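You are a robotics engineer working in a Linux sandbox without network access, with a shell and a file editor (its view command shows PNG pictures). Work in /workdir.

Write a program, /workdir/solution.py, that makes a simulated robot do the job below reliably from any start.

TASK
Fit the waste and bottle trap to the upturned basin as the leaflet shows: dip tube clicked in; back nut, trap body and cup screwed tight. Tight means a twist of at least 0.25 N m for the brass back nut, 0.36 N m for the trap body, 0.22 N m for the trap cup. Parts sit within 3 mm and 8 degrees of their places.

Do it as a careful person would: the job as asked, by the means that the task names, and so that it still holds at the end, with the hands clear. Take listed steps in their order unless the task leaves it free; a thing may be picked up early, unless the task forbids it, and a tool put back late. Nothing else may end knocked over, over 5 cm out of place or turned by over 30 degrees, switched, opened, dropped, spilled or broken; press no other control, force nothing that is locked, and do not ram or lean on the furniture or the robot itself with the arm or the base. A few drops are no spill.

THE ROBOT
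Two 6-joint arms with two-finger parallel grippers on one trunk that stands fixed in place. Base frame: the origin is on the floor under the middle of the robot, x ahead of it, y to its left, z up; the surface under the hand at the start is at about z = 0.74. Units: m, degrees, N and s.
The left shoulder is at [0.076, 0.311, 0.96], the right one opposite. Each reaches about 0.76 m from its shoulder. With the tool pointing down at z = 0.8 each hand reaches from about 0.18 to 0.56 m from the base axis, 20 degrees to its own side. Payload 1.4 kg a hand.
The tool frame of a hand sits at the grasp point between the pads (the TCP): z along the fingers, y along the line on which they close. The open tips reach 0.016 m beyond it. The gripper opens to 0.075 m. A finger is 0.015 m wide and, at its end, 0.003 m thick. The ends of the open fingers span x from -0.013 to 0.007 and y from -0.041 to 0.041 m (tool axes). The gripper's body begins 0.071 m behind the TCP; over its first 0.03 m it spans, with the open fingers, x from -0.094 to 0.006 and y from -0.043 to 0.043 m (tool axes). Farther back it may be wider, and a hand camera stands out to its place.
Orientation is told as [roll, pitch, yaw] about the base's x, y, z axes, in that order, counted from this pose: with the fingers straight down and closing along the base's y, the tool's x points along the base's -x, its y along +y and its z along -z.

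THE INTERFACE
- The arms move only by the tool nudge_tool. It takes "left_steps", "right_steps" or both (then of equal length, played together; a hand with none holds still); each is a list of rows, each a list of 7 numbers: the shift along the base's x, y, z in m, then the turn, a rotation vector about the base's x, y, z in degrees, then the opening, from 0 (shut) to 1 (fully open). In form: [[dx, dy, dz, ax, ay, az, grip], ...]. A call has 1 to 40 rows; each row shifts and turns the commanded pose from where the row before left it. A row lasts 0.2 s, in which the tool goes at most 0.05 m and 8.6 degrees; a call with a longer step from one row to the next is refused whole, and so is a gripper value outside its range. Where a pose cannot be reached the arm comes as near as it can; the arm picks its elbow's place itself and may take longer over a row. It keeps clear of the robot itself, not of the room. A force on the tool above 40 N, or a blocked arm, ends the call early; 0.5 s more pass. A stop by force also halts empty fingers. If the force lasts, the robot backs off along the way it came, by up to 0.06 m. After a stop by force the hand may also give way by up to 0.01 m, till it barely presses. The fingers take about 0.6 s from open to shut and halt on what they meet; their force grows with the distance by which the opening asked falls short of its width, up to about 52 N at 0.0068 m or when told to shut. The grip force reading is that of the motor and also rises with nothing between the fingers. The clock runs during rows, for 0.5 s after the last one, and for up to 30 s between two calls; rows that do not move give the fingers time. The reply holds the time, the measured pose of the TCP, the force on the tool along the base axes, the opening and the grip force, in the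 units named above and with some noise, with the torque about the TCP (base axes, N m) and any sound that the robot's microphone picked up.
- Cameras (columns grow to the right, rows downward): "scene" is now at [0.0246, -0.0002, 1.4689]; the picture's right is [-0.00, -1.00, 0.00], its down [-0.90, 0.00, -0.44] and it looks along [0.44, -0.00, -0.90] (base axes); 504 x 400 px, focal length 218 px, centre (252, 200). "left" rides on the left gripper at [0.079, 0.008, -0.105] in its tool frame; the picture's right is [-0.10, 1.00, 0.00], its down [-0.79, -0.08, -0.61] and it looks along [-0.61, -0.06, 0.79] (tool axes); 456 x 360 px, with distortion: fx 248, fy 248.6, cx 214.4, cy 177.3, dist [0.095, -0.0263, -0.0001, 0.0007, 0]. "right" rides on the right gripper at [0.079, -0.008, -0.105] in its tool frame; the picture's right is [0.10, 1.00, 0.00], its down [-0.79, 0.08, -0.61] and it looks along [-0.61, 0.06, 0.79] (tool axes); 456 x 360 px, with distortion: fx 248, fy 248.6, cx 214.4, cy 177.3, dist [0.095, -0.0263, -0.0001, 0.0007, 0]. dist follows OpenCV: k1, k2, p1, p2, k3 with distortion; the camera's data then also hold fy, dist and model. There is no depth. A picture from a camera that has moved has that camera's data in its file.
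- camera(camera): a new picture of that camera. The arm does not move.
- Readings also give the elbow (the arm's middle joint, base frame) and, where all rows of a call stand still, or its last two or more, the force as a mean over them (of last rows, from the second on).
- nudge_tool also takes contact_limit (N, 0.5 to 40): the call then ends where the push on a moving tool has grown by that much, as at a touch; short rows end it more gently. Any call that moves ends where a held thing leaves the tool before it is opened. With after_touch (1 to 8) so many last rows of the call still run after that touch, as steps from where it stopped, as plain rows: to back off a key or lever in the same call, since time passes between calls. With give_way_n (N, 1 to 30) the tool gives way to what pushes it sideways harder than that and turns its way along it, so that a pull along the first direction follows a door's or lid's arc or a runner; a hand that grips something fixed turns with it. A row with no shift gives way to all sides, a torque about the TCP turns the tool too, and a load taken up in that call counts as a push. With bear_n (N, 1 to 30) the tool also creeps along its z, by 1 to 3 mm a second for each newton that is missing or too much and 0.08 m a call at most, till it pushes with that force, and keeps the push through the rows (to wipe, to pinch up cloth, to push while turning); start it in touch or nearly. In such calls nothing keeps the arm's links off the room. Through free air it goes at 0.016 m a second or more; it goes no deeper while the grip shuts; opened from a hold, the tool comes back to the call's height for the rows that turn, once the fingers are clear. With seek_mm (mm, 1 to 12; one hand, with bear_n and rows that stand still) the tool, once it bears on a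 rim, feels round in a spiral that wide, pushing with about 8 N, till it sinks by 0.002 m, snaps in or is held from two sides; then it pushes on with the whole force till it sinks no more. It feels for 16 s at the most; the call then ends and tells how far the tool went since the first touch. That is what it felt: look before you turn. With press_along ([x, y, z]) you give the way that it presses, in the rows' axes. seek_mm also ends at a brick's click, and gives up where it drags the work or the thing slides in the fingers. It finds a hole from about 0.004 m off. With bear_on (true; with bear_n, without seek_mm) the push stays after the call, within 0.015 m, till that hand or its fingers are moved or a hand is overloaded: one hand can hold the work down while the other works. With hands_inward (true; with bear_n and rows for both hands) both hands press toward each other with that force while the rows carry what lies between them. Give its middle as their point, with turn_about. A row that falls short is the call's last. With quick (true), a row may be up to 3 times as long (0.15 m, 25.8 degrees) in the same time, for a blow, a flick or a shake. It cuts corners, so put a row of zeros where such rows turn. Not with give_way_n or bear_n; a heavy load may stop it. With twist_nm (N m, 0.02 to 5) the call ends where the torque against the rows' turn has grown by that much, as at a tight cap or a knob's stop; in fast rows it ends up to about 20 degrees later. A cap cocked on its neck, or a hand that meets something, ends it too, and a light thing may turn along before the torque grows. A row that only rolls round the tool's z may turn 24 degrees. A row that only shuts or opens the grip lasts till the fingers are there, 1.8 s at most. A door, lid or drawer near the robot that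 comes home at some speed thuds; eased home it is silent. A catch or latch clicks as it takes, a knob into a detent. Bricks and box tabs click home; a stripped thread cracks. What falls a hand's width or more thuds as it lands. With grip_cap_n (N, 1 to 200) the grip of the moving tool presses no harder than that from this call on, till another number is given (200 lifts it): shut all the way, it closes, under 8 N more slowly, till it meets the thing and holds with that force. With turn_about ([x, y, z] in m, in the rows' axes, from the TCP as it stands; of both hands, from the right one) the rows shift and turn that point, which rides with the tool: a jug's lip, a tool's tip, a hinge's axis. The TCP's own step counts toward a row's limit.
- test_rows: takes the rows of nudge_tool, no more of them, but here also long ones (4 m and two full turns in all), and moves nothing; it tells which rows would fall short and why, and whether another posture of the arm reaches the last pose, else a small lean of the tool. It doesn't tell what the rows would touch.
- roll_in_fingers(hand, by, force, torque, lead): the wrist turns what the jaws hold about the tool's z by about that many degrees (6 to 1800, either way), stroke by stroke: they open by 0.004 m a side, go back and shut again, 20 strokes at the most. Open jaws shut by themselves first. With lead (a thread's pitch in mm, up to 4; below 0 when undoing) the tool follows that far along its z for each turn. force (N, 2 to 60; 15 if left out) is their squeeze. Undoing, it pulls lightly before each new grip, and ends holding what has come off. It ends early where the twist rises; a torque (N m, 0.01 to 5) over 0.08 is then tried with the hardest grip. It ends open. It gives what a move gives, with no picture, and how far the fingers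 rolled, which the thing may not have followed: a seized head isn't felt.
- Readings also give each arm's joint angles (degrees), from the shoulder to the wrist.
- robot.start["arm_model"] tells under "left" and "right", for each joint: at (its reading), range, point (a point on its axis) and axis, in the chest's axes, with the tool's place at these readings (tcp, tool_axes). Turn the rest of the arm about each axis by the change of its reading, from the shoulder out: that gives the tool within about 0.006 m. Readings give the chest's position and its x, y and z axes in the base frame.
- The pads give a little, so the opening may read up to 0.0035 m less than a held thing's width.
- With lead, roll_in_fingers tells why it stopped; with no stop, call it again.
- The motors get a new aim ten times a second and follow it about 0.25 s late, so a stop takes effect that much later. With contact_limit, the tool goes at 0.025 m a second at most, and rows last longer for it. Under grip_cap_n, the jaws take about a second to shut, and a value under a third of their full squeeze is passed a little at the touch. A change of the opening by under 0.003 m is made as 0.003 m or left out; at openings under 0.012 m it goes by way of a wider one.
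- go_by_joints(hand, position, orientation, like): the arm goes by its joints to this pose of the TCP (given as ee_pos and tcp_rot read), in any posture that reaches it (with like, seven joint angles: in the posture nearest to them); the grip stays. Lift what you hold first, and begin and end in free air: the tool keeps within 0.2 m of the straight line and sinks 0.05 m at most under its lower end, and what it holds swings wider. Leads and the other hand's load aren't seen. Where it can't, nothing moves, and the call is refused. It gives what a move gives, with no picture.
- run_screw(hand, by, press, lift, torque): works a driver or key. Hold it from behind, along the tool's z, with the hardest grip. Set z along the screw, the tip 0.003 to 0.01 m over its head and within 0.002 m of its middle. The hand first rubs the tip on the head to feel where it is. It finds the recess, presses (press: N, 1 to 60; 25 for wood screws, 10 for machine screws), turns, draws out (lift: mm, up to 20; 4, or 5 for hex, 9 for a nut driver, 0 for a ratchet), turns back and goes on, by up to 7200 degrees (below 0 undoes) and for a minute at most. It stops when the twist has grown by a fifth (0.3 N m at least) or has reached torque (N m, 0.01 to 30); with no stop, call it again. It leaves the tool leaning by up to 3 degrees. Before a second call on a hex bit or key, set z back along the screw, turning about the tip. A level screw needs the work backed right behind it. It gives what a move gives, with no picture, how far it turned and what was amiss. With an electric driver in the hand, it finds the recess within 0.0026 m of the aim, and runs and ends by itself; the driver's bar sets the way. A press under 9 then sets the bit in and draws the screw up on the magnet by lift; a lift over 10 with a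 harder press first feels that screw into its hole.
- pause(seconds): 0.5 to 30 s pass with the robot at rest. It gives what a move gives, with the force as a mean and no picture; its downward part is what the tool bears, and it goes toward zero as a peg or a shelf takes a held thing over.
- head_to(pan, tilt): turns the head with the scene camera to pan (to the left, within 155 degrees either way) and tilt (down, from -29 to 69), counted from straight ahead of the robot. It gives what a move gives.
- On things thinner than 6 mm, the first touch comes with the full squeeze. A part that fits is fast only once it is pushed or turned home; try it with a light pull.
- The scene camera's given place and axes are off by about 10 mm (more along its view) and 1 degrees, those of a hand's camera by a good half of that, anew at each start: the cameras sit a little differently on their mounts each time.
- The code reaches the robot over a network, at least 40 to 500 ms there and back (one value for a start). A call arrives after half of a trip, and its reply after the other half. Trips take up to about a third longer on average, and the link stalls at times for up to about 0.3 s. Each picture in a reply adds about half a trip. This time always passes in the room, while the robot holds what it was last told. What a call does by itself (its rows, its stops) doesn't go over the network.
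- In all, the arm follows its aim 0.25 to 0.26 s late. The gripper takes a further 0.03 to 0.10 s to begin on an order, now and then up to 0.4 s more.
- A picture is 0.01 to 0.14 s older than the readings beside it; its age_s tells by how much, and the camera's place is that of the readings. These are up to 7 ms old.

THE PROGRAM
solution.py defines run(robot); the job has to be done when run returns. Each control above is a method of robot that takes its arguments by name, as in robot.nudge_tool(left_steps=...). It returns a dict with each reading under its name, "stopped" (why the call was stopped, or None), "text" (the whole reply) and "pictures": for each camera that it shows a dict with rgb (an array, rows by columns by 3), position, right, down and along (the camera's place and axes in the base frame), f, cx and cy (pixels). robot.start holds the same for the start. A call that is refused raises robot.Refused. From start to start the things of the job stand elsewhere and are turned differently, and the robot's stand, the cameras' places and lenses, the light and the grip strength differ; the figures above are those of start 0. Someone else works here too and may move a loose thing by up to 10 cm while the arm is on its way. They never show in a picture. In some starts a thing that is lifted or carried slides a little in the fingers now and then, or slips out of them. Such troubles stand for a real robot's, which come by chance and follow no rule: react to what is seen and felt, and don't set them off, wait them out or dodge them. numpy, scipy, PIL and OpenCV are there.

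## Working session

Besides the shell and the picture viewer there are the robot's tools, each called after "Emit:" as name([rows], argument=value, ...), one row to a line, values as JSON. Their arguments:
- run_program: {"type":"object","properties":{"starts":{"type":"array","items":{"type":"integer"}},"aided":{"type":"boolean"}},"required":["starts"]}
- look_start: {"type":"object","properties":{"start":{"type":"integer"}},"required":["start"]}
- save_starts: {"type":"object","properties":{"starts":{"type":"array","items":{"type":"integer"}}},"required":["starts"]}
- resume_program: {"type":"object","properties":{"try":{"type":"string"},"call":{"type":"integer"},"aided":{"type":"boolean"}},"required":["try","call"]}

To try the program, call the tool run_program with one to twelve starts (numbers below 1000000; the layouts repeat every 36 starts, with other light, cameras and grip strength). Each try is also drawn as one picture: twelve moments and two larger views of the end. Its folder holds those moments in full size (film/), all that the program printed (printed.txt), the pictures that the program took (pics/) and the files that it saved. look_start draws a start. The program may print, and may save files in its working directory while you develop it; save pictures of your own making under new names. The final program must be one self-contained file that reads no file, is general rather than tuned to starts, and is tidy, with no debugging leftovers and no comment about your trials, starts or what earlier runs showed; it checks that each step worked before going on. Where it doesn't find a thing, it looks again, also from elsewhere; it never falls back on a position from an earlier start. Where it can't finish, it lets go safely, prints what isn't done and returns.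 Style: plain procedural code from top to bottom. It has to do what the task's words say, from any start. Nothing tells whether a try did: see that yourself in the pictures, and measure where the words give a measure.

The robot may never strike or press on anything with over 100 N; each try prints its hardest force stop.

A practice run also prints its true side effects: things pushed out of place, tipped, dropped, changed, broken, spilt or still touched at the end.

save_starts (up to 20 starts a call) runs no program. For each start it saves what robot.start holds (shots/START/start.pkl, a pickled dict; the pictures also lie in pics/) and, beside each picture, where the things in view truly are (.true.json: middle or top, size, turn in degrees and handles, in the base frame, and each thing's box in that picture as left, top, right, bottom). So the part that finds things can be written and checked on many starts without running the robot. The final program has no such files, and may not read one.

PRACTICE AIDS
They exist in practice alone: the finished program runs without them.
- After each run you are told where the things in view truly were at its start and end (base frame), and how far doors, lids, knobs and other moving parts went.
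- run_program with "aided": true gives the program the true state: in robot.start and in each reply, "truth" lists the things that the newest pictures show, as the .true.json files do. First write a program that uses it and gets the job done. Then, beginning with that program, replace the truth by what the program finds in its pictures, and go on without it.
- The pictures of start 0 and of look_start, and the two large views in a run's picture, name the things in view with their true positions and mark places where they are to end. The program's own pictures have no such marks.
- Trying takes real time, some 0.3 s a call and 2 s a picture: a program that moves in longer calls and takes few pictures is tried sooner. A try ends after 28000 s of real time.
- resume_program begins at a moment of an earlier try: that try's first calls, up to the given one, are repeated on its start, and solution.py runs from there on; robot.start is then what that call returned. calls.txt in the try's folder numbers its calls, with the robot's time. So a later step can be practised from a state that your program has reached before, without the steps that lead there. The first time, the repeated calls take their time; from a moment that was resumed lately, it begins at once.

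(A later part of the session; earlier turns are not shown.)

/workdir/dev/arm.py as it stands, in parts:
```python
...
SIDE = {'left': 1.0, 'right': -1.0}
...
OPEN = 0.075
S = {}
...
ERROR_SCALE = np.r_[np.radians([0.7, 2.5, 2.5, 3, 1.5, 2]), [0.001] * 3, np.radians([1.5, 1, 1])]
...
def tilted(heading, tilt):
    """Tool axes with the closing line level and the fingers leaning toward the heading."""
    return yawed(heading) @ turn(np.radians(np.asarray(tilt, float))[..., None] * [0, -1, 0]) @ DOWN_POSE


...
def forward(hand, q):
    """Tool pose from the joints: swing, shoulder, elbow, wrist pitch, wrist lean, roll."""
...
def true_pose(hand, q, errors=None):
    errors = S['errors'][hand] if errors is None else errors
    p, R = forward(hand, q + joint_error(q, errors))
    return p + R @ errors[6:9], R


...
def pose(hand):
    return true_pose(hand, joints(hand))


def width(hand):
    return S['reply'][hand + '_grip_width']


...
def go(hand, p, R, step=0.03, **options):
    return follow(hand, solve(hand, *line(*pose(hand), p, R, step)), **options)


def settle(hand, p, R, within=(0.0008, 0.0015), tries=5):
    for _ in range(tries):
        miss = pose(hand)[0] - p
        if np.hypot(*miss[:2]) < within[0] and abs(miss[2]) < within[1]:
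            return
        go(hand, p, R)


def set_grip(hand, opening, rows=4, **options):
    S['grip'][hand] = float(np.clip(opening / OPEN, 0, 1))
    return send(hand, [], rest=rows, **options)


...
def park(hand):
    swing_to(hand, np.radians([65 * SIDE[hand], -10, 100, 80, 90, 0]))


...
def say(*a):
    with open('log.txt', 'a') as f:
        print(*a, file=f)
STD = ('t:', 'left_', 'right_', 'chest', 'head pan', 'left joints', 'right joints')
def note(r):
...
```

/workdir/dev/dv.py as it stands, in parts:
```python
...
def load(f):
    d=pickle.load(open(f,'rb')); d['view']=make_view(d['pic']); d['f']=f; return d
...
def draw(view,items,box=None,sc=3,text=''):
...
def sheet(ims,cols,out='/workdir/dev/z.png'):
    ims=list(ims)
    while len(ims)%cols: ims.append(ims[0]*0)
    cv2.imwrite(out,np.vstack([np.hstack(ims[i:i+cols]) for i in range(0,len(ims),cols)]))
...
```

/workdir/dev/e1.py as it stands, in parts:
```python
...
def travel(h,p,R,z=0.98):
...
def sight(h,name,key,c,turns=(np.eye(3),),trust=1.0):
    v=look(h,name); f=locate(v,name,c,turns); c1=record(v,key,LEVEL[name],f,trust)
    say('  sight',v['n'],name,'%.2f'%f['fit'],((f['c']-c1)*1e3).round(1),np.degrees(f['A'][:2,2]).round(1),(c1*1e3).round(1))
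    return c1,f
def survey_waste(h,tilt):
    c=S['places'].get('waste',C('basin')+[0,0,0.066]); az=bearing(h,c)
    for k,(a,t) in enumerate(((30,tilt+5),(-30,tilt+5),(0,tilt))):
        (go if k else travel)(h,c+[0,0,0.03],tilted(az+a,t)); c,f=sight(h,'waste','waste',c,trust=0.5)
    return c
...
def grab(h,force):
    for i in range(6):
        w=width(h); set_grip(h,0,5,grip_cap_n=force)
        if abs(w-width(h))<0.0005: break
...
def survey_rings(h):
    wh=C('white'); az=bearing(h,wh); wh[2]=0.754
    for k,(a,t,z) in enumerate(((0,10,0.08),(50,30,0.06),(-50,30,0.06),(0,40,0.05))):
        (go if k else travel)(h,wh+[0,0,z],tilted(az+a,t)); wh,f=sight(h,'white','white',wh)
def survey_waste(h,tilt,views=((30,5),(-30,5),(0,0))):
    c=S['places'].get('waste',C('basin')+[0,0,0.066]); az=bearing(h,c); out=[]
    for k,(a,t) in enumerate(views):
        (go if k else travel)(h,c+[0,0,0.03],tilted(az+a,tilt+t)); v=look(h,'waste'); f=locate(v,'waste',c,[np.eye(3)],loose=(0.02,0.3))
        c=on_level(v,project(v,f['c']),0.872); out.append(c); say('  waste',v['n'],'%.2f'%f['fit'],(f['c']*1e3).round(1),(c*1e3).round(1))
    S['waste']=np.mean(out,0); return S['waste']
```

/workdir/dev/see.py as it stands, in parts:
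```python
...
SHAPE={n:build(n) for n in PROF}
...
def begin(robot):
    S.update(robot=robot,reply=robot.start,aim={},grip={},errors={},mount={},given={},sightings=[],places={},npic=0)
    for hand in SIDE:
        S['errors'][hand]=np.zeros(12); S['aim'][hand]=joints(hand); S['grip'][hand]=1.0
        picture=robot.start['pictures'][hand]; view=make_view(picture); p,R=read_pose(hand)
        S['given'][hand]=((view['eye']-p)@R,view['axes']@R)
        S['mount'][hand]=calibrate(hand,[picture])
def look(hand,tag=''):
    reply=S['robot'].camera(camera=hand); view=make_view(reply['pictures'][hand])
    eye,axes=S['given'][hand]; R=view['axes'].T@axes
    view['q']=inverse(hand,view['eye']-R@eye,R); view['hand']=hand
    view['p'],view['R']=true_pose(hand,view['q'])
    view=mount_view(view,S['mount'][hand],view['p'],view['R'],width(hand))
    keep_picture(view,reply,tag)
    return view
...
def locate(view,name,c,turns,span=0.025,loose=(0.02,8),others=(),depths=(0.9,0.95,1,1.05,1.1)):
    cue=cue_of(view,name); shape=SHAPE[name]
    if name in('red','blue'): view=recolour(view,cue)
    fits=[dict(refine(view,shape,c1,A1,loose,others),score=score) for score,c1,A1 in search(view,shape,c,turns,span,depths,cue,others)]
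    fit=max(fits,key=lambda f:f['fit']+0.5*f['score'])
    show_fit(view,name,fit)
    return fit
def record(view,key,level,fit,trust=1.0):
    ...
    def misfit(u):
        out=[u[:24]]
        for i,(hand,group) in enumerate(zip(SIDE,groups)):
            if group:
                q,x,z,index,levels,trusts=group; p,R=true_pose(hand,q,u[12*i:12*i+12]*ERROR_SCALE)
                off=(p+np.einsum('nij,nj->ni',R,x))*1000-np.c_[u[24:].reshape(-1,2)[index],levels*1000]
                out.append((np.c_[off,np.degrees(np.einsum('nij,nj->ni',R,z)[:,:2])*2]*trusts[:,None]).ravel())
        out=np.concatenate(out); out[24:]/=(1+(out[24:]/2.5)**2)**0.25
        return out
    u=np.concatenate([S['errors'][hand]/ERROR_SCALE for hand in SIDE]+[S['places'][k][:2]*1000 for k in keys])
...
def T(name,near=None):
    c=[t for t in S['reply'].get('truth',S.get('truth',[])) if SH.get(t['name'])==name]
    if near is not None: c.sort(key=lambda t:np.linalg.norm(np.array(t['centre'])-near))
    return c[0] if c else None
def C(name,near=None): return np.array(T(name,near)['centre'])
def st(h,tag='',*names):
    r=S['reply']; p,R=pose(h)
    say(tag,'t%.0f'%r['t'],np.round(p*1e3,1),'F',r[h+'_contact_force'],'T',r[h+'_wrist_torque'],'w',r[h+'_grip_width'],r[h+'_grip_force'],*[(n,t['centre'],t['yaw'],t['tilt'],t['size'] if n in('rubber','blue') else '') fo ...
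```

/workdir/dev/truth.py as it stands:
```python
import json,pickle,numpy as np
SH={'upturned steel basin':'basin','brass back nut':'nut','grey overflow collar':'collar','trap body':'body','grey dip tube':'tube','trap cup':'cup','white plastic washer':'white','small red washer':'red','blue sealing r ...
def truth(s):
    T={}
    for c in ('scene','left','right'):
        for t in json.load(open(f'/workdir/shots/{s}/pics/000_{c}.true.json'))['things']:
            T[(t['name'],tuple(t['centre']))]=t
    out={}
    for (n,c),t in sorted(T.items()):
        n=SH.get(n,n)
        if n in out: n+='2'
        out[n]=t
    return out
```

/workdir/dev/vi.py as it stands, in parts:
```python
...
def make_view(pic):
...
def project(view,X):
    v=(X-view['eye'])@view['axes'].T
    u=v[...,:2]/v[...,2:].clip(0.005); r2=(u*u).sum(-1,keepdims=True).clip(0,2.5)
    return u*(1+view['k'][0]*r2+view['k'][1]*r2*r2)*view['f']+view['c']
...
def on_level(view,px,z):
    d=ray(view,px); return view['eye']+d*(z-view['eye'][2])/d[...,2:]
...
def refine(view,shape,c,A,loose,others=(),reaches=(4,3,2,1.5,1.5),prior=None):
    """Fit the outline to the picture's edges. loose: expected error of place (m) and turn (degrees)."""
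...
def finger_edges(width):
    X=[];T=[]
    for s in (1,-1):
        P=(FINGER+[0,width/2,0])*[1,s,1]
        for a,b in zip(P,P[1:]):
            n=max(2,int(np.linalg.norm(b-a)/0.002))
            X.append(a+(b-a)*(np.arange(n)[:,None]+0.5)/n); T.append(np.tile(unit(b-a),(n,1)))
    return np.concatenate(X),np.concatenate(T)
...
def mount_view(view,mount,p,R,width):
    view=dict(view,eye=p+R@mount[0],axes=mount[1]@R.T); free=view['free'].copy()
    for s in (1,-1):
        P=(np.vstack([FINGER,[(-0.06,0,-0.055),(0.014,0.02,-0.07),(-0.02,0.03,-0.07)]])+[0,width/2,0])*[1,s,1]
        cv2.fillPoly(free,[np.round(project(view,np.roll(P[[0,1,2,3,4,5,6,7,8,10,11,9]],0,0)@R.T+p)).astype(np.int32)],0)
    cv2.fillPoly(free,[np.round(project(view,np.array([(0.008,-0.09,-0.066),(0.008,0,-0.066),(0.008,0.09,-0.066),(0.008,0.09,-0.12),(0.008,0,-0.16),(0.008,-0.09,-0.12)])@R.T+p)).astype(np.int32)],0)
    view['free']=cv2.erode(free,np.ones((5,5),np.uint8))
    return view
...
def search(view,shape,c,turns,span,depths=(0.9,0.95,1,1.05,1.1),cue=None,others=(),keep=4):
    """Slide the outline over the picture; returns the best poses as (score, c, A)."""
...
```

View /workdir/dev/z.png

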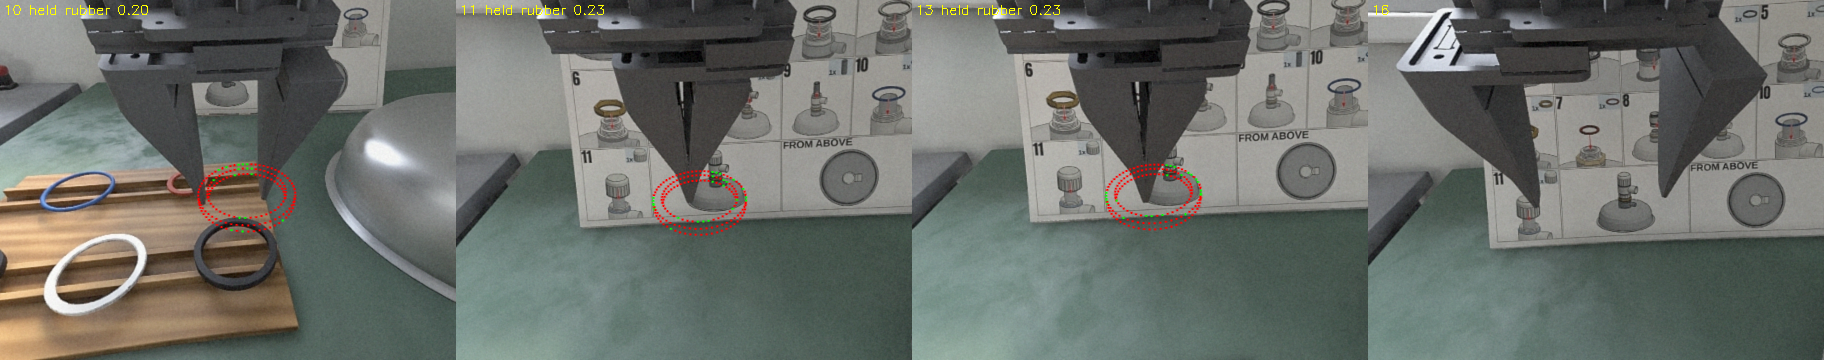

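```bash
cd /workdir; python - <<'E'
s=open('dev/see.py').read()
s=s.replace("""            if group:
                q,x,z""","""            home=np.radians([-15*SIDE[hand],15,110,55,90,0])
            anchors.append((true_pose(hand,home,u[12*i:12*i+12]*ERROR_SCALE)[0]-forward(hand,home)[0])/0.004)
            if group:
                q,x,z""").replace("out=[u[:24]]","anchors,out=[u[:24]],[np.zeros(0)]").replace("""out=np.concatenate(out); out[24:]/=(1+(out[24:]/2.5)**2)**0.25
        return out""","""out=np.concatenate(out)
        return np.concatenate(anchors+[out/(1+(out/2.5)**2)**0.25])""")
open('dev/see.py','w').write(s)
s=open('dev/e1.py').read()
s=s.replace("c=S['places'].get('waste',C('basin')+[0,0,0.066])","c=S['waste']")
open('dev/e1.py','w').write(s)
E
python - <<'E'
import sys; sys.path.insert(0,'/workdir/dev')
from arm import *
print(forward('left',np.radians([-15,15,110,55,90,0]))[0])
E
cat > solution.py <<'E'
import sys; sys.path.insert(0,'/workdir/dev')
from e1 import *
def run(robot):
    begin(robot); rub=C('rubber',[0.35,0.2,0]); S['waste']=C('basin')+[0,0,0.066]; park('right'); h='left'
    survey_rings(h); say(np.degrees(S['errors'][h]).round(1))
    w=survey_waste(h,15)
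    for t in (0,15,30):
        R=tilted(0,t); p=np.array([0.27,0.2,0.775]); (go if t else travel)(h,p,R); zs=[]
        for z in np.arange(0.764,0.749,-0.003):
            go(h,np.r_[p[:2],z],R,free=False); zs.append((round(pose(h)[0][2]*1e3,1),S['reply']['left_contact_force'][2]))
        say(t,[(float(a),b) for a,b in zs]); go(h,p,R)
    R=tilted(3,15); c=rub
    travel(h,c+[0,0,0.07],R); c,f=sight(h,'rubber','r',c)
    go(h,c+[0,0,0.04],R); c,f=sight(h,'rubber','r',c)
    go(h,c+[0,0,0.016],R,step=0.008); settle(h,c+[0,0,0.016],R); st(h,'at','rubber'); look(h)
    for o in (0.063,0.058,0.055,0.052):
        set_grip(h,o); look(h); st(h,o,'rubber')
    go(h,c+[0,0,0.04],R,step=0.008); look(h); st(h,'up','rubber')
E
```

```text
[0.3299 0.2277 0.8833]
```

Emit:
run_program(starts=[0], aided=true)

```text
start 0: the program ran to its end; ended at 87 s after 64 calls; force stops 0; side effects: none; picture: runs/015_start0/film.png
truly, at the start (base frame, m): upturned steel basin middle [0.422, 0.043, 0.806], turned -89.0 degrees; thick rubber washer middle [0.347, 0.449, 0.757], turned -87.0 degrees; grey overflow collar middle [0.349, -0.194, 0.75], turned 37.0 degrees; thick rubber washer middle [0.356, 0.269, 0.757], turned -87.0 degrees; white plastic washer middle [0.351, 0.359, 0.755], turned -87.0 degrees; small red washer middle [0.446, 0.313, 0.755], turned -87.0 degrees; blue sealing ring middle [0.441, 0.413, 0.756], turned -87.0 degrees; brass back nut middle [0.208, -0.005, 0.745], turned -32.0 degrees; trap body middle [0.466, -0.178, 0.766], turned -84.0 degrees; grey dip tube middle [0.359, -0.393, 0.756], turned -20.0 degrees; trap cup middle [0.473, -0.427, 0.764], turned -47.0 degrees; washer board middle [0.397, 0.361, 0.747], turned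 -87.0 degrees
truly, at the end (base frame, m): upturned steel basin middle [0.422, 0.043, 0.806], turned -89.0 degrees; thick rubber washer middle [0.347, 0.449, 0.757], turned -87.0 degrees; grey overflow collar middle [0.349, -0.194, 0.75], turned 37.0 degrees; thick rubber washer middle [0.359, 0.269, 0.757], turned -83.0 degrees; white plastic washer middle [0.351, 0.359, 0.755], turned -87.0 degrees; small red washer middle [0.446, 0.313, 0.755], turned -87.0 degrees; blue sealing ring middle [0.441, 0.413, 0.756], turned -87.0 degrees; brass back nut middle [0.208, -0.005, 0.745], turned -32.0 degrees; trap body middle [0.466, -0.178, 0.766], turned -84.0 degrees; grey dip tube middle [0.359, -0.393, 0.756], turned -20.0 degrees; trap cup middle [0.473, -0.427, 0.764], turned -47.0 degrees; washer board middle [0.397, 0.361, 0.747], turned -87.0 degrees; blue taped plastic pipe middle [0.368, -0.565, 0.792], turned -90.0 degrees; red taped copper pipe middle [0.368, -0.615, 0.792], turned -90.0 degrees; long copper pipe middle [0.432, -0.565, 0.804], turned -90.0 degrees; grey blanking plug middle [0.368, -0.665, 0.769], turned -90.0 degrees
```

```bash
cd /workdir; cat runs/015_start0/log.txt; python dev/show.py 015 4 2.2 100 10 12 14 15
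```

```text
  sight 1 white 0.84 [7.1 6.2 1.7] [-3.2 -2.6] [349.4 360.9 754. ]
  sight 2 white 0.75 [ 0.9 -0.5  2. ] [ 0.3 -0.8] [346.7 357.5 754. ]
  sight 3 white 0.77 [2.  0.6 1.5] [-0.9  0.4] [344.7 358.6 754. ]
  sight 4 white 0.67 [-0.5 -1.   2. ] [ 0.4 -0.2] [344.2 357.8 754. ]
[ 0.5  2.1 -1.3  3.9  1.5 -2.2 -0.  -0.   0.1 -1.5 -0.5 -0.1]
  waste 5 0.48 [414.3  33.9 875.8] [418.7  33.  872. ]
  waste 6 0.42 [415.6  35.8 875.6] [417.  32. 872.]
  waste 7 0.42 [413.   33.3 875.9] [415.9  30.9 872. ]
0 [(763.7, 3.4), (760.3, 2.1), (758.5, 2.8), (755.4, 4.3), (755.0, 6.5), (754.8, 10.4)]
   !! t52 left hand out of reach, approached as far as the arm can: row 3 (row 3: the arm would meet the robot's body; short by 0.003 m and 4.0 degrees)
   !! t53 left hand out of reach, approached as far as the arm can: row 1 (row 1: the arm would meet the robot's body; short by 0.007 m and 7.0 degrees)
   !! t54 left hand out of reach, approached as far as the arm can: row 1 (row 1: the arm would meet the robot's body; short by 0.019 m and 4.0 degrees)
   !! t55 left hand out of reach, approached as far as the arm can: row 1 (row 1: the arm would meet the robot's body; short by 0.023 m and 4.0 degrees)
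   !! t56 left hand out of reach, approached as far as the arm can: row 1 (row 1: the arm would meet the robot's body; short by 0.026 m and 4.0 degrees)
   !! t56 left hand out of reach, approached as far as the arm can: row 1 (row 1: the arm would meet the robot's body; short by 0.028 m and 4.0 degrees)
   !! t57 left hand out of reach, approached as far as the arm can: row 1 (row 1: the arm would meet the robot's body; short by 0.03 m and 4.0 degrees)
15 [(774.2, -1.8), (774.2, -1.0), (774.2, -1.5), (774.2, -1.4), (774.2, -1.9), (774.2, -1.7)]
   !! t58 left hand out of reach, approached as far as the arm can: row 1 (row 1: the arm would meet the robot's body; short by 0.005 m and 6.0 degrees)
   !! t59 left hand out of reach, approached as far as the arm can: row 1 (row 1: the arm would meet the robot's body; short by 0.005 m and 7.0 degrees)
   !! t60 left hand out of reach, approached as far as the arm can: row 1 (row 1: the arm would meet the robot's body; short by 0.003 m and 7.0 degrees)
   !! t60 left hand out of reach, approached as far as the arm can: row 1 (row 1: the arm would meet the robot's body; short by 0.003 m and 7.0 degrees)
   !! t61 left hand out of reach, approached as far as the arm can: row 1 (row 1: the arm would meet the robot's body; short by 0.003 m and 7.0 degrees)
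   !! t62 left hand out of reach, approached as far as the arm can: row 1 (row 1: the arm would meet the robot's body; short by 0.002 m and 7.0 degrees)
   !! t63 left hand out of reach, approached as far as the arm can: row 1 (row 1: the arm would meet the robot's body; short by 0.002 m and 7.0 degrees)
   !! t64 left hand out of reach, approached as far as the arm can: row 1 (row 1: the arm would meet the robot's body; short by 0.003 m and 7.0 degrees)
30 [(774.2, -2.0), (774.2, -2.1), (774.2, -1.5), (774.2, -2.5), (774.3, -1.4), (774.3, -1.7)]
   !! t64 left hand out of reach, approached as far as the arm can: row 1 (row 1: the arm would meet the robot's body; short by 0.005 m and 7.0 degrees)
  sight 8 rubber 0.80 [-0.2 -0.3  0.1] [0.3 0.4] [349.  264.7 754. ]
  sight 9 rubber 0.77 [ 0.3 -1.2 -0.6] [-0.1  0.3] [348.3 263.7 754. ]
at t78 [347.8 264.1 769.5] F [-0.3, 0.4, 3.2] T [-0.03, 0.03, 0.04] w 0.075 0.1 ('rubber', [0.356, 0.269, 0.757], -87.0, 0, [0.059, 0.059, 0.006])
0.063 t79 [347.6 264.  768.9] F [0.5, 0.0, 1.7] T [-0.07, 0.06, 0.04] w 0.0631 0.0 ('rubber', [0.356, 0.269, 0.757], -87.0, 0, [0.059, 0.059, 0.006])
0.058 t81 [347.2 264.2 768.6] F [0.2, 0.9, 3.9] T [-0.03, 0.08, 0.04] w 0.0581 0.2 ('rubber', [0.355, 0.27, 0.757], -87.0, 0, [0.059, 0.059, 0.006])
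0.055 t83 [347.2 264.3 768.5] F [0.7, 0.0, 3.4] T [-0.04, 0.07, 0.03] w 0.0542 0.8 ('rubber', [0.355, 0.27, 0.757], -87.0, 0, [0.059, 0.059, 0.006])
0.052 t84 [347.1 264.1 768.6] F [0.1, 0.3, 1.8] T [-0.03, 0.0, 0.02] w 0.0513 1.2 ('rubber', [0.355, 0.27, 0.757], -87.0, 0, [0.059, 0.059, 0.006])
up t87 [351.1 263.5 796.8] F [-0.1, 1.2, -3.6] T [-0.03, 0.01, -0.07] w 0.0512 0.0 ('rubber', [0.359, 0.269, 0.757], -83.0, 0, [0.059, 0.059, 0.006])
```

View /workdir/dev/z.png

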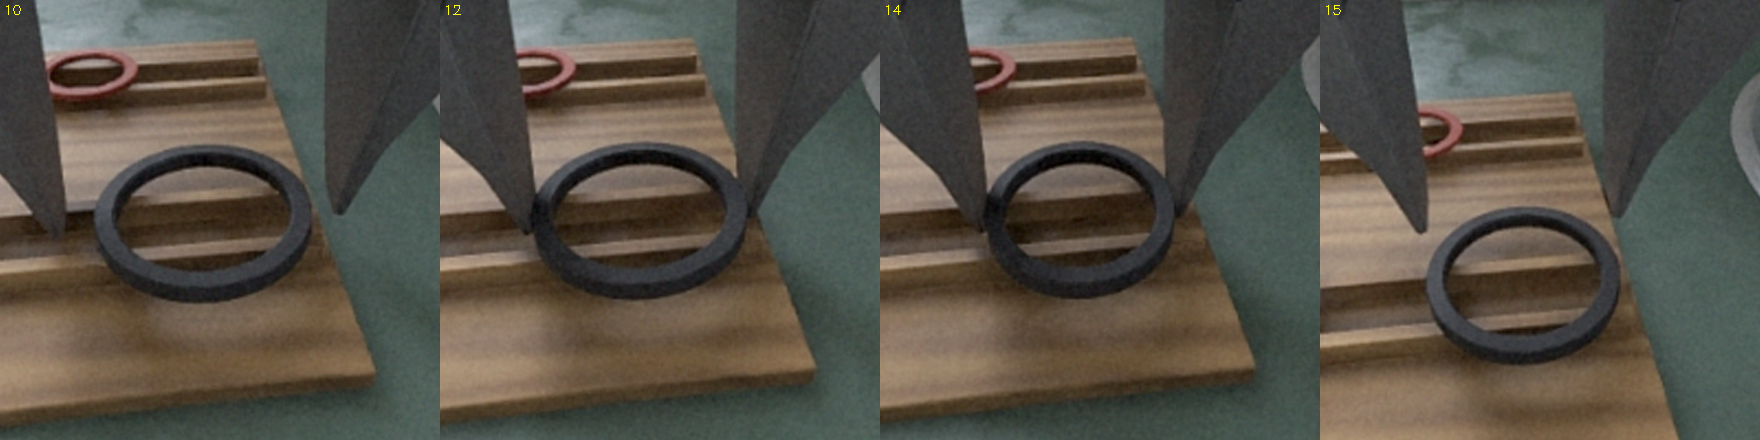

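```bash
cd /workdir; cat > dev/a13.py <<'E'
import sys; sys.path.insert(0,'dev')
from see import *; from dv import draw,sheet
ims=[]
for n in (10,12):
    d=pickle.load(open('runs/015_start0/v%03d.pkl'%n,'rb'));v=mount_view(make_view(d['pic']),d['mount'],d['p'],d['R'],d['width'])
    X,T_=finger_edges(d['width']);px=project(v,X@d['R'].T+d['p'])
    f=max([refine(v,SHAPE['rubber'],c1,A1,(0.02,6)) for s,c1,A1 in search(v,SHAPE['rubber'],np.array([.348,.264,.754]),[np.eye(3)],0.02,cue=-v['warm'])],key=lambda f:f['fit'])
    print((f['c']*1e3).round(1),((f['c']-d['p'])@d['R']*1e3).round(1),f['fit'])
    ax=project(v,np.array([[x,s*d['width']/2,z] for s in(1,-1) for x,z in((0,0),(0,0.016),(0.007,0.016),(-0.008,0.016))])@d['R'].T+d['p'])
    ims.append(draw(v,[(px,1),(f['dbg'][1],1),(ax,0)],((214,185),105),3.4))
sheet(ims,2)
E
python dev/a13.py
```

```text
[348.  263.5 753.3] [ 3.9 -0.9 15. ] 0.7423885371554646
[349.  264.5 752.3] [ 2.7 -0.1 15.4] 0.7024619429155913
```

View /workdir/dev/z.png

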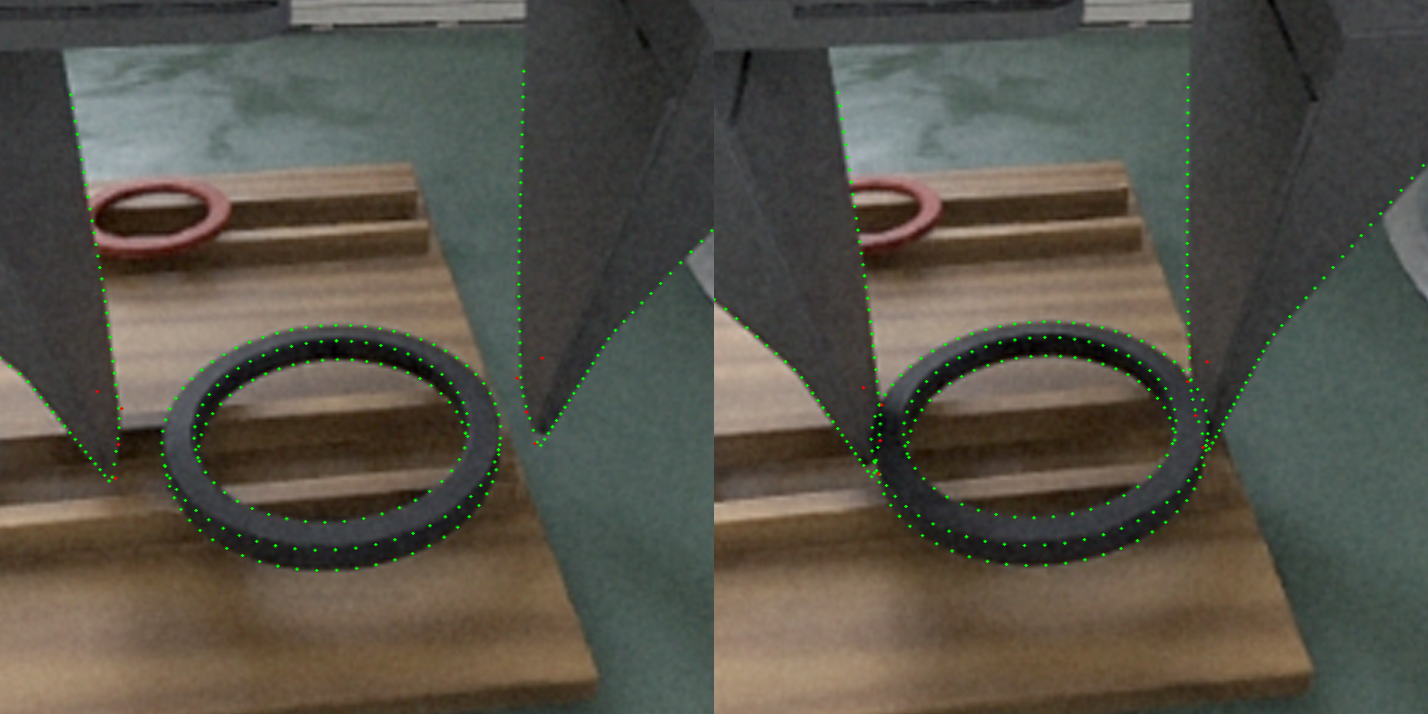

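```bash
cd /workdir; cat > solution.py <<'E'
import sys; sys.path.insert(0,'/workdir/dev')
from e1 import *
def run(robot):
    begin(robot); P=dict(rubber=C('rubber',[0.35,0.2,0]),white=C('white'),red=C('red'),blue=C('blue')); yaw=T('white')['yaw']+90; park('right'); h='left'
    survey_rings(h)
    for name,D in (('rubber',59),('white',59),('red',40),('blue',60)):
        R=tilted(yaw,15); c=P[name]; c[2]=0.754
        travel(h,c+[0,0,0.06],R,z=0.82); c,f=sight(h,name,name,c)
        for dz,sq in ((0.010,2),(0.010,5),(0.013,5)):
            go(h,c+[0,0,0.035],R); v=look(h); f=locate(v,name,c,[np.eye(3)],loose=(0.02,1)); c=on_level(v,project(v,f['c']),0.754)
            p=c+[0,0,dz]-R[:,2]*[1,1,0]*0.008
            go(h,p,R,step=0.008); settle(h,p,R,(0.001,0.001)); z=pose(h)[0][2]; F=S['reply']['left_contact_force'][2]
            set_grip(h,(D-sq)/1e3); g=(width(h),S['reply']['left_grip_force']); out=[]
            for u in (0.006,0.02):
                go(h,p+[0,0,u],R,step=0.004); look(h); t=T(name,p); out.append((round(pose(h)[0][2]-z,3),t['centre'][2],t['tilt']))
            say(name,'%.2f'%f['fit'],dz,sq,round(z,4),F,g,[(float(a),b,c) for a,b,c in out],S['npic'])
            go(h,p+[0,0,0.001],R,step=0.004); set_grip(h,OPEN)
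E
```

```text
(no output)
```

Emit:
run_program(starts=[9], aided=true)

```text
start 9: the program ran to its end; ended at 306 s after 202 calls; force stops 6, the hardest at 45 N; side effects: none; picture: runs/016_start9/film.png
truly, at the start (base frame, m): upturned steel basin middle [0.43, 0.09, 0.806], turned -90.0 degrees; thick rubber washer middle [0.361, 0.51, 0.757], turned -112.0 degrees; grey overflow collar middle [0.231, -0.063, 0.75], turned -73.0 degrees; thick rubber washer middle [0.294, 0.343, 0.757], turned -112.0 degrees; white plastic washer middle [0.328, 0.427, 0.755], turned -112.0 degrees; small red washer middle [0.394, 0.346, 0.755], turned -112.0 degrees; blue sealing ring middle [0.432, 0.439, 0.756], turned -112.0 degrees; brass back nut middle [0.305, -0.263, 0.745], turned -67.0 degrees; trap body middle [0.441, -0.166, 0.766], turned -44.0 degrees; grey dip tube middle [0.583, -0.237, 0.756], turned 93.0 degrees; trap cup middle [0.639, -0.027, 0.764], turned 130.0 degrees; washer board middle [0.37, 0.41, 0.747], turned -112.0 degrees
truly, at the end (base frame, m): upturned steel basin middle [0.43, 0.09, 0.806], turned -90.0 degrees; thick rubber washer middle [0.517, 0.54, 0.757], turned -107.0 degrees; grey overflow collar middle [0.231, -0.063, 0.75], turned -73.0 degrees; thick rubber washer middle [0.317, 0.345, 0.743], turned -107.0 degrees; white plastic washer middle [0.401, 0.448, 0.741], turned -92.0 degrees; small red washer middle [0.573, 0.395, 0.755], turned -99.0 degrees; blue sealing ring middle [0.594, 0.476, 0.756], turned -108.0 degrees; brass back nut middle [0.305, -0.263, 0.745], turned -67.0 degrees; trap body middle [0.441, -0.166, 0.766], turned -44.0 degrees; grey dip tube middle [0.583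, -0.237, 0.756], turned 93.0 degrees; trap cup middle [0.639, -0.027, 0.764], turned 130.0 degrees; washer board middle [0.537, 0.44, 0.747], turned -107.0 degrees; blue taped plastic pipe middle [0.368, -0.515, 0.792], turned -90.0 degrees; red taped copper pipe middle [0.368, -0.565, 0.792], turned -90.0 degrees; grey blanking plug middle [0.368, -0.615, 0.769], turned -90.0 degrees; long copper pipe middle [0.432, -0.515, 0.804], turned -90.0 degrees
```

```bash
cd /workdir; cat runs/016_start9/log.txt
```

```text
  sight 1 white 0.82 [-4.9  0.9 -1.3] [ 2.1 -0.3] [331.1 424.6 754. ]
  sight 2 white 0.70 [-2.7  1.1 -0.4] [ 0.8 -0.6] [333.  425.5 754. ]
  sight 3 white 0.77 [1.8 1.1 1.1] [-0.7  0.1] [331.3 426.  754. ]
  sight 4 white 0.66 [-0.2  0.1  0.2] [ 0.3 -0.6] [331.4 425.7 754. ]
  sight 5 rubber 0.81 [-1.1 -0.5 -2. ] [-0.3  0.3] [298.7 342.3 754. ]
rubber 0.78 0.01 2 0.7661 22.0 (0.0566, 10.6) [(0.001, 0.757, 0), (0.017, 0.757, 0)] 8
   !! t59 stops so far: 1, the hardest at 45 N | stopped in row 3 (left hand): the force on the tool passed its limit at 45 N (the readings are from after the stop); the commanded pose is now the measured one
   !! t60 stops so far: 1, the hardest at 45 N
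   !! t62 stops so far: 1, the hardest at 45 N
   !! t63 stops so far: 1, the hardest at 45 N
   !! t64 stops so far: 2, the hardest at 45 N | stopped in row 1 (left hand): the force on the tool passed its limit at 40 N (the readings are from after the stop); the commanded pose is now the measured one
   !! t66 stops so far: 2, the hardest at 45 N
   !! t69 stops so far: 2, the hardest at 45 N
rubber 0.76 0.01 5 0.7673 37.3 (0.0612, 0.0) [(0.002, 0.757, 0), (0.016, 0.757, 0)] 11
   !! t71 stops so far: 2, the hardest at 45 N
   !! t72 stops so far: 3, the hardest at 45 N | stopped in row 1 (left hand): the force on the tool passed its limit at 40 N (the readings are from after the stop); the commanded pose is now the measured one
   !! t74 stops so far: 3, the hardest at 45 N
   !! t76 left hand out of reach, approached as far as the arm can: row 4 (row 4: the arm would meet the robot's body; short by 0.003 m and 0.0 degrees) | stops so far: 3, the hardest at 45 N
   !! t77 stops so far: 3, the hardest at 45 N
   !! t79 stops so far: 3, the hardest at 45 N
   !! t80 stops so far: 3, the hardest at 45 N
   !! t82 stops so far: 3, the hardest at 45 N
   !! t83 stops so far: 3, the hardest at 45 N
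   !! t85 stops so far: 3, the hardest at 45 N
   !! t88 stops so far: 3, the hardest at 45 N
   !! t92 stops so far: 3, the hardest at 45 N
rubber 0.43 0.013 5 0.7668 26.0 (0.0577, 39.6) [(-0.001, 0.757, 14), (0.02, 0.776, 6)] 14
   !! t94 stops so far: 3, the hardest at 45 N
   !! t96 stops so far: 3, the hardest at 45 N
   !! t98 stops so far: 3, the hardest at 45 N
   !! t100 stops so far: 3, the hardest at 45 N
   !! t101 stops so far: 3, the hardest at 45 N
  sight 15 white 0.18 [ 14.2 -31.6  -0.3] [-1.3  3.3] [331.6 425.2 754. ]
   !! t103 stops so far: 3, the hardest at 45 N
   !! t106 stops so far: 3, the hardest at 45 N
   !! t108 stops so far: 3, the hardest at 45 N
   !! t109 stops so far: 3, the hardest at 45 N
   !! t111 stops so far: 3, the hardest at 45 N
   !! t112 stops so far: 3, the hardest at 45 N
   !! t114 stops so far: 3, the hardest at 45 N
   !! t115 stops so far: 3, the hardest at 45 N
   !! t117 stops so far: 3, the hardest at 45 N
   !! t120 stops so far: 3, the hardest at 45 N
white 0.32 0.01 2 0.768 19.2 (0.0577, 6.0) [(0.001, 0.756, 0), (0.004, 0.758, 1)] 18
   !! t122 stops so far: 3, the hardest at 45 N
   !! t124 stops so far: 3, the hardest at 45 N
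   !! t126 stops so far: 3, the hardest at 45 N
   !! t128 stops so far: 3, the hardest at 45 N
   !! t130 stops so far: 3, the hardest at 45 N
   !! t132 stops so far: 3, the hardest at 45 N
   !! t133 stops so far: 3, the hardest at 45 N
   !! t134 stops so far: 3, the hardest at 45 N
   !! t136 stops so far: 3, the hardest at 45 N
   !! t137 stops so far: 4, the hardest at 45 N | stopped in row 1 (left hand): the force on the tool passed its limit at 40 N (the readings are from after the stop); the commanded pose is now the measured one
   !! t138 stops so far: 4, the hardest at 45 N
   !! t141 stops so far: 4, the hardest at 45 N
white 0.42 0.01 5 0.7671 28.3 (0.0671, 0.0) [(0.002, 0.754, 12), (0.016, 0.768, 12)] 21
   !! t143 stops so far: 4, the hardest at 45 N
   !! t145 stops so far: 4, the hardest at 45 N
   !! t147 stops so far: 4, the hardest at 45 N
   !! t149 stops so far: 4, the hardest at 45 N
   !! t151 stops so far: 4, the hardest at 45 N
   !! t153 stops so far: 4, the hardest at 45 N
   !! t154 stops so far: 4, the hardest at 45 N
   !! t157 stops so far: 4, the hardest at 45 N
white 0.37 0.013 5 0.766 -3.6 (0.0577, 35.6) [(0.006, 0.758, 14), (0.022, 0.775, 15)] 24
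   !! t160 stops so far: 4, the hardest at 45 N
   !! t161 stops so far: 4, the hardest at 45 N
   !! t163 stops so far: 4, the hardest at 45 N
   !! t165 stops so far: 4, the hardest at 45 N
   !! t166 stops so far: 4, the hardest at 45 N
  sight 25 red 0.07 [-0.1 -0.5 -8.6] [0.3 3.8] [392.9 320.5 754. ]
   !! t168 stops so far: 4, the hardest at 45 N
   !! t171 stops so far: 4, the hardest at 45 N
   !! t173 stops so far: 4, the hardest at 45 N
   !! t174 stops so far: 4, the hardest at 45 N
   !! t176 stops so far: 4, the hardest at 45 N
   !! t177 stops so far: 4, the hardest at 45 N
   !! t179 stops so far: 4, the hardest at 45 N
   !! t180 stops so far: 4, the hardest at 45 N
   !! t182 stops so far: 4, the hardest at 45 N
   !! t185 stops so far: 4, the hardest at 45 N
red 0.10 0.01 2 0.7656 7.0 (0.0378, 0.3) [(0.003, 0.755, 0), (0.017, 0.755, 0)] 28
   !! t188 stops so far: 4, the hardest at 45 N
   !! t190 stops so far: 4, the hardest at 45 N
   !! t192 stops so far: 4, the hardest at 45 N
   !! t195 stops so far: 4, the hardest at 45 N
   !! t196 stops so far: 4, the hardest at 45 N
   !! t198 stops so far: 4, the hardest at 45 N
   !! t199 stops so far: 4, the hardest at 45 N
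   !! t201 stops so far: 4, the hardest at 45 N
   !! t202 stops so far: 4, the hardest at 45 N
   !! t204 stops so far: 4, the hardest at 45 N
   !! t206 stops so far: 4, the hardest at 45 N
   !! t209 stops so far: 4, the hardest at 45 N
red 0.09 0.01 5 0.7681 32.7 (0.0374, 13.0) [(0.004, 0.755, 0), (0.005, 0.755, 0)] 31
   !! t212 stops so far: 4, the hardest at 45 N
   !! t214 stops so far: 4, the hardest at 45 N
   !! t216 stops so far: 4, the hardest at 45 N
   !! t219 stops so far: 4, the hardest at 45 N
   !! t221 stops so far: 4, the hardest at 45 N
   !! t222 stops so far: 4, the hardest at 45 N
   !! t224 stops so far: 4, the hardest at 45 N
   !! t225 stops so far: 4, the hardest at 45 N
   !! t227 stops so far: 4, the hardest at 45 N
   !! t228 stops so far: 4, the hardest at 45 N
   !! t230 stops so far: 4, the hardest at 45 N
   !! t233 stops so far: 4, the hardest at 45 N
red 0.17 0.013 5 0.7683 6.4 (0.0355, 1.3) [(0.002, 0.755, 0), (0.003, 0.755, 0)] 34
   !! t236 stops so far: 4, the hardest at 45 N
   !! t238 stops so far: 4, the hardest at 45 N
   !! t240 stops so far: 4, the hardest at 45 N
   !! t242 stops so far: 4, the hardest at 45 N
   !! t244 stops so far: 4, the hardest at 45 N
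  sight 35 blue 0.10 [ -3.6  -1.1 -20.7] [ 6.4 -0.1] [416. 438. 754.]
   !! t246 stops so far: 4, the hardest at 45 N
   !! t248 stops so far: 4, the hardest at 45 N
   !! t250 stops so far: 4, the hardest at 45 N
   !! t251 stops so far: 4, the hardest at 45 N
   !! t253 stops so far: 4, the hardest at 45 N
   !! t254 stops so far: 4, the hardest at 45 N
   !! t256 stops so far: 4, the hardest at 45 N
   !! t257 stops so far: 4, the hardest at 45 N
   !! t259 stops so far: 4, the hardest at 45 N
   !! t262 stops so far: 4, the hardest at 45 N
blue 0.18 0.01 2 0.7687 31.5 (0.0585, 2.9) [(0.003, 0.756, 0), (0.004, 0.756, 0)] 38
   !! t264 stops so far: 4, the hardest at 45 N
   !! t265 stops so far: 4, the hardest at 45 N
   !! t267 stops so far: 4, the hardest at 45 N
   !! t269 stops so far: 4, the hardest at 45 N
   !! t270 stops so far: 4, the hardest at 45 N
   !! t272 stops so far: 4, the hardest at 45 N
   !! t274 stops so far: 4, the hardest at 45 N
   !! t275 stops so far: 5, the hardest at 45 N | stopped in row 3 (left hand): the force on the tool passed its limit at 42 N (the readings are from after the stop); the commanded pose is now the measured one
   !! t276 stops so far: 5, the hardest at 45 N
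   !! t278 stops so far: 5, the hardest at 45 N
   !! t280 stops so far: 5, the hardest at 45 N
   !! t282 stops so far: 5, the hardest at 45 N
blue 0.13 0.01 5 0.7748 15.8 (0.0573, 27.9) [(-0.001, 0.756, 0), (0.0, 0.756, 0)] 41
   !! t284 stops so far: 5, the hardest at 45 N
   !! t286 stops so far: 5, the hardest at 45 N
   !! t287 stops so far: 5, the hardest at 45 N
   !! t289 stops so far: 5, the hardest at 45 N
   !! t291 stops so far: 5, the hardest at 45 N
   !! t292 stops so far: 5, the hardest at 45 N
   !! t294 stops so far: 5, the hardest at 45 N
   !! t295 stops so far: 5, the hardest at 45 N
   !! t297 stops so far: 5, the hardest at 45 N
   !! t298 stops so far: 6, the hardest at 45 N | stopped in row 1 (left hand): the force on the tool passed its limit at 40 N (the readings are from after the stop); the commanded pose is now the measured one
   !! t300 stops so far: 6, the hardest at 45 N
   !! t302 stops so far: 6, the hardest at 45 N
blue 0.18 0.013 5 0.7701 32.9 (0.0573, 12.3) [(0.005, 0.756, 0), (0.011, 0.756, 0)] 44
   !! t304 stops so far: 6, the hardest at 45 N
   !! t306 stops so far: 6, the hardest at 45 N
```

```bash
cd /workdir
sed -i "s/^STD = ('t:',/STD = ('stops so far', 't:',/" dev/arm.py
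cat > solution.py <<'E'
import sys; sys.path.insert(0,'/workdir/dev')
from e1 import *
def run(robot):
    begin(robot); P=dict(rubber=C('rubber',[0.35,0.5,0]),white=C('white'),red=C('red'),blue=C('blue')); yaw=T('white')['yaw']; park('right'); h='left'
    survey_rings(h)
    c=S['places']['white']
    for t in (0,20):
        R=tilted(yaw+180,t); go(h,c+[0,0,0.05],R); go(h,c+[0,0,0.025],R); settle(h,c+[0,0,0.025],R); zs=[]
        for z in np.arange(0.768,0.753,-0.003):
            go(h,np.r_[c[:2],z],R,free=False); zs.append((round(float(pose(h)[0][2])*1e3,1),S['reply']['left_contact_force'][2]))
        say(t,zs); go(h,c+[0,0,0.05],R)
    for name,D in (('rubber',59),('white',59),('red',40),('blue',60)):
        R=tilted(yaw+180,10); c=P[name]; c[2]=0.754
        travel(h,c+[0,0,0.06],R,z=0.82); c,f=sight(h,name,name,c)
        for dz,sq in ((0.012,2),(0.012,5),(0.016,5)):
            p=c+[0,0,0.03]; go(h,p,R); v=look(h); f=locate(v,name,c,[np.eye(3)],loose=(0.02,1)); c=on_level(v,project(v,f['c']),0.754)
            p=c+[0,0,dz]-R[:,2]*[1,1,0]*0.008
            settle(h,p+[0,0,0.012],R); go(h,p,R,step=0.004,free=False); z=pose(h)[0][2]; F=S['reply']['left_contact_force'][2]
            set_grip(h,(D-sq)/1e3); g=(width(h),S['reply']['left_grip_force']); out=[]
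            go(h,p+[0,0,0.015],R,step=0.004); look(h); t=T(name,p)
            say(name,'%.2f'%f['fit'],dz,sq,round(z,4),F,g,round(pose(h)[0][2]-z,3),t['centre'][2],t['tilt'],S['npic'])
            go(h,p+[0,0,0.001],R,step=0.004,free=False); set_grip(h,OPEN)
E
```

```text
(no output)
```

Emit:
run_program(starts=[9], aided=true)

```text
start 9: the program ran to its end; ended at 322 s after 207 calls; force stops 0; side effects: none; picture: runs/017_start9/film.png
truly, at the start (base frame, m): upturned steel basin middle [0.43, 0.09, 0.806], turned -90.0 degrees; thick rubber washer middle [0.361, 0.51, 0.757], turned -112.0 degrees; grey overflow collar middle [0.231, -0.063, 0.75], turned -73.0 degrees; thick rubber washer middle [0.294, 0.343, 0.757], turned -112.0 degrees; white plastic washer middle [0.328, 0.427, 0.755], turned -112.0 degrees; small red washer middle [0.394, 0.346, 0.755], turned -112.0 degrees; blue sealing ring middle [0.432, 0.439, 0.756], turned -112.0 degrees; brass back nut middle [0.305, -0.263, 0.745], turned -67.0 degrees; trap body middle [0.441, -0.166, 0.766], turned -44.0 degrees; grey dip tube middle [0.583, -0.237, 0.756], turned 93.0 degrees; trap cup middle [0.639, -0.027, 0.764], turned 130.0 degrees; washer board middle [0.37, 0.41, 0.747], turned -112.0 degrees
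truly, at the end (base frame, m): upturned steel basin middle [0.43, 0.09, 0.806], turned -90.0 degrees; thick rubber washer middle [0.38, 0.507, 0.757], turned -115.0 degrees; grey overflow collar middle [0.231, -0.063, 0.75], turned -73.0 degrees; thick rubber washer middle [0.311, 0.335, 0.757], turned -110.0 degrees; white plastic washer middle [0.337, 0.419, 0.755], turned -111.0 degrees; small red washer middle [0.435, 0.333, 0.753], turned -109.0 degrees; blue sealing ring middle [0.449, 0.436, 0.756], turned -106.0 degrees; brass back nut middle [0.305, -0.263, 0.745], turned -67.0 degrees; trap body middle [0.441, -0.166, 0.766], turned -44.0 degrees; grey dip tube middle [0.583, -0.237, 0.756], turned 93.0 degrees; trap cup middle [0.639, -0.027, 0.764], turned 130.0 degrees; washer board middle [0.386, 0.403, 0.747], turned -110.0 degrees; trap leaflet middle [0.748, 0.273, 0.873], turned -87.0 degrees; blue taped plastic pipe middle [0.368, -0.515, 0.792], turned -90.0 degrees; red taped copper pipe middle [0.368, -0.565, 0.792], turned -90.0 degrees; grey blanking plug middle [0.368, -0.615, 0.769], turned -90.0 degrees
```

```bash
cd /workdir; tail -n +5 runs/017_start9/log.txt | cut -c1-170 | head -30
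```

```text
0 [(764.2, 1.2), (766.4, -2.3), (763.2, 5.6), (763.0, 7.3), (763.0, 9.8), (762.8, 12.6)]
20 [(764.4, 5.5), (764.3, 2.8), (763.5, 10.7), (763.5, 15.2), (763.1, 18.5), (762.8, 20.5)]
  sight 5 rubber 0.85 [1.  0.7 0.8] [-0.7 -0.3] [366.1 508.7 754. ]
rubber 0.85 0.012 2 0.7649 1.9 (0.0569, 0.4) 0.016 0.764 0 7
rubber 0.86 0.012 5 0.765 2.6 (0.0542, 0.3) 0.017 0.763 0 9
rubber 0.81 0.016 5 0.7692 2.4 (0.0542, 1.8) 0.014 0.757 0 11
  sight 12 white 0.80 [ 0.7  0.5 -0.6] [ 0.3 -0.7] [331.3 425.4 754. ]
white 0.70 0.012 2 0.7642 2.2 (0.0581, 16.4) 0.018 0.773 1 14
white 0.74 0.012 5 0.7635 3.1 (0.0577, 35.2) 0.019 0.774 1 16
white 0.71 0.016 5 0.7695 2.8 (0.0577, 35.2) 0.016 0.771 1 18
  sight 19 red 0.74 [-0.3  0.4  0.1] [ 0.2 -1.5] [398.5 346.7 754. ]
red 0.62 0.012 2 0.7643 1.9 (0.0378, 0.8) 0.017 0.77 1 21
red 0.65 0.012 5 0.767 2.0 (0.0351, 1.8) 0.016 0.755 0 23
red 0.34 0.016 5 0.7692 2.4 (0.0347, 0.0) 0.016 0.753 16 25
  sight 26 blue 0.84 [ 0.6  0.2 -0.5] [-0.7 -0. ] [450.3 432.  754. ]
blue 0.80 0.012 2 0.7642 3.2 (0.0581, 0.6) 0.014 0.763 0 28
blue 0.77 0.012 5 0.764 2.1 (0.055, 0.3) 0.013 0.756 0 30
blue 0.75 0.016 5 0.7707 3.0 (0.055, 0.8) 0.013 0.756 0 32
```

```bash
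cd /workdir; cat > solution.py <<'E'
import sys; sys.path.insert(0,'/workdir/dev')
from e1 import *
def run(robot):
    begin(robot); P=dict(rubber=C('rubber',[0.35,0.5,0]),white=C('white'),red=C('red'),blue=C('blue')); yaw=T('white')['yaw']; park('right'); h='left'
    survey_rings(h)
    for name,D,wall,mode,sq in (('rubber',59,5.5,'d',3),('rubber',59,5.5,'d',12),('rubber',59,5.5,'w',0),('blue',60,4,'w',0),('red',40,6,'d',3),('red',40,6,'w',0)):
        R=tilted(yaw+180,10); c=P[name]; c[2]=0.754
        travel(h,c+[0,0,0.05],R,z=0.82); c,f=sight(h,name,name+mode+str(sq),c); P[name]=c
        p=c+[0,0,0.012]-R[:,2]*[1,1,0]*0.008
        if mode=='w': p=p+R[:,1]*(D-wall)/2000; set_grip(h,0.05 if name!='red' else 0.04)
        go(h,p+[0,0,0.014],R); settle(h,p+[0,0,0.014],R); go(h,p,R,step=0.004,free=False); z=pose(h)[0][2]; F=S['reply']['left_contact_force'][2]
        if mode=='d': set_grip(h,(D-sq)/1e3)
        else: grab(h,10)
        g=(width(h),S['reply']['left_grip_force']); out=[]
        go(h,p+[0,0,0.015],R,step=0.008)
        for k in (0,1,3,8):
            if k: S['reply']=robot.pause(seconds=k)
            look(h); t=T(name,p); out.append((round(float(pose(h)[0][2]-z),3),t['centre'][2],t['tilt']))
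        say(name,mode,sq,round(z,4),F,g,out,S['npic'])
        go(h,p+[0,0,0.001],R,step=0.004,free=False); set_grip(h,OPEN if mode=='d' else 0.03,grip_cap_n=200); go(h,p+[0,0,0.03],R); set_grip(h,OPEN)
E
```

```text
(no output)
```

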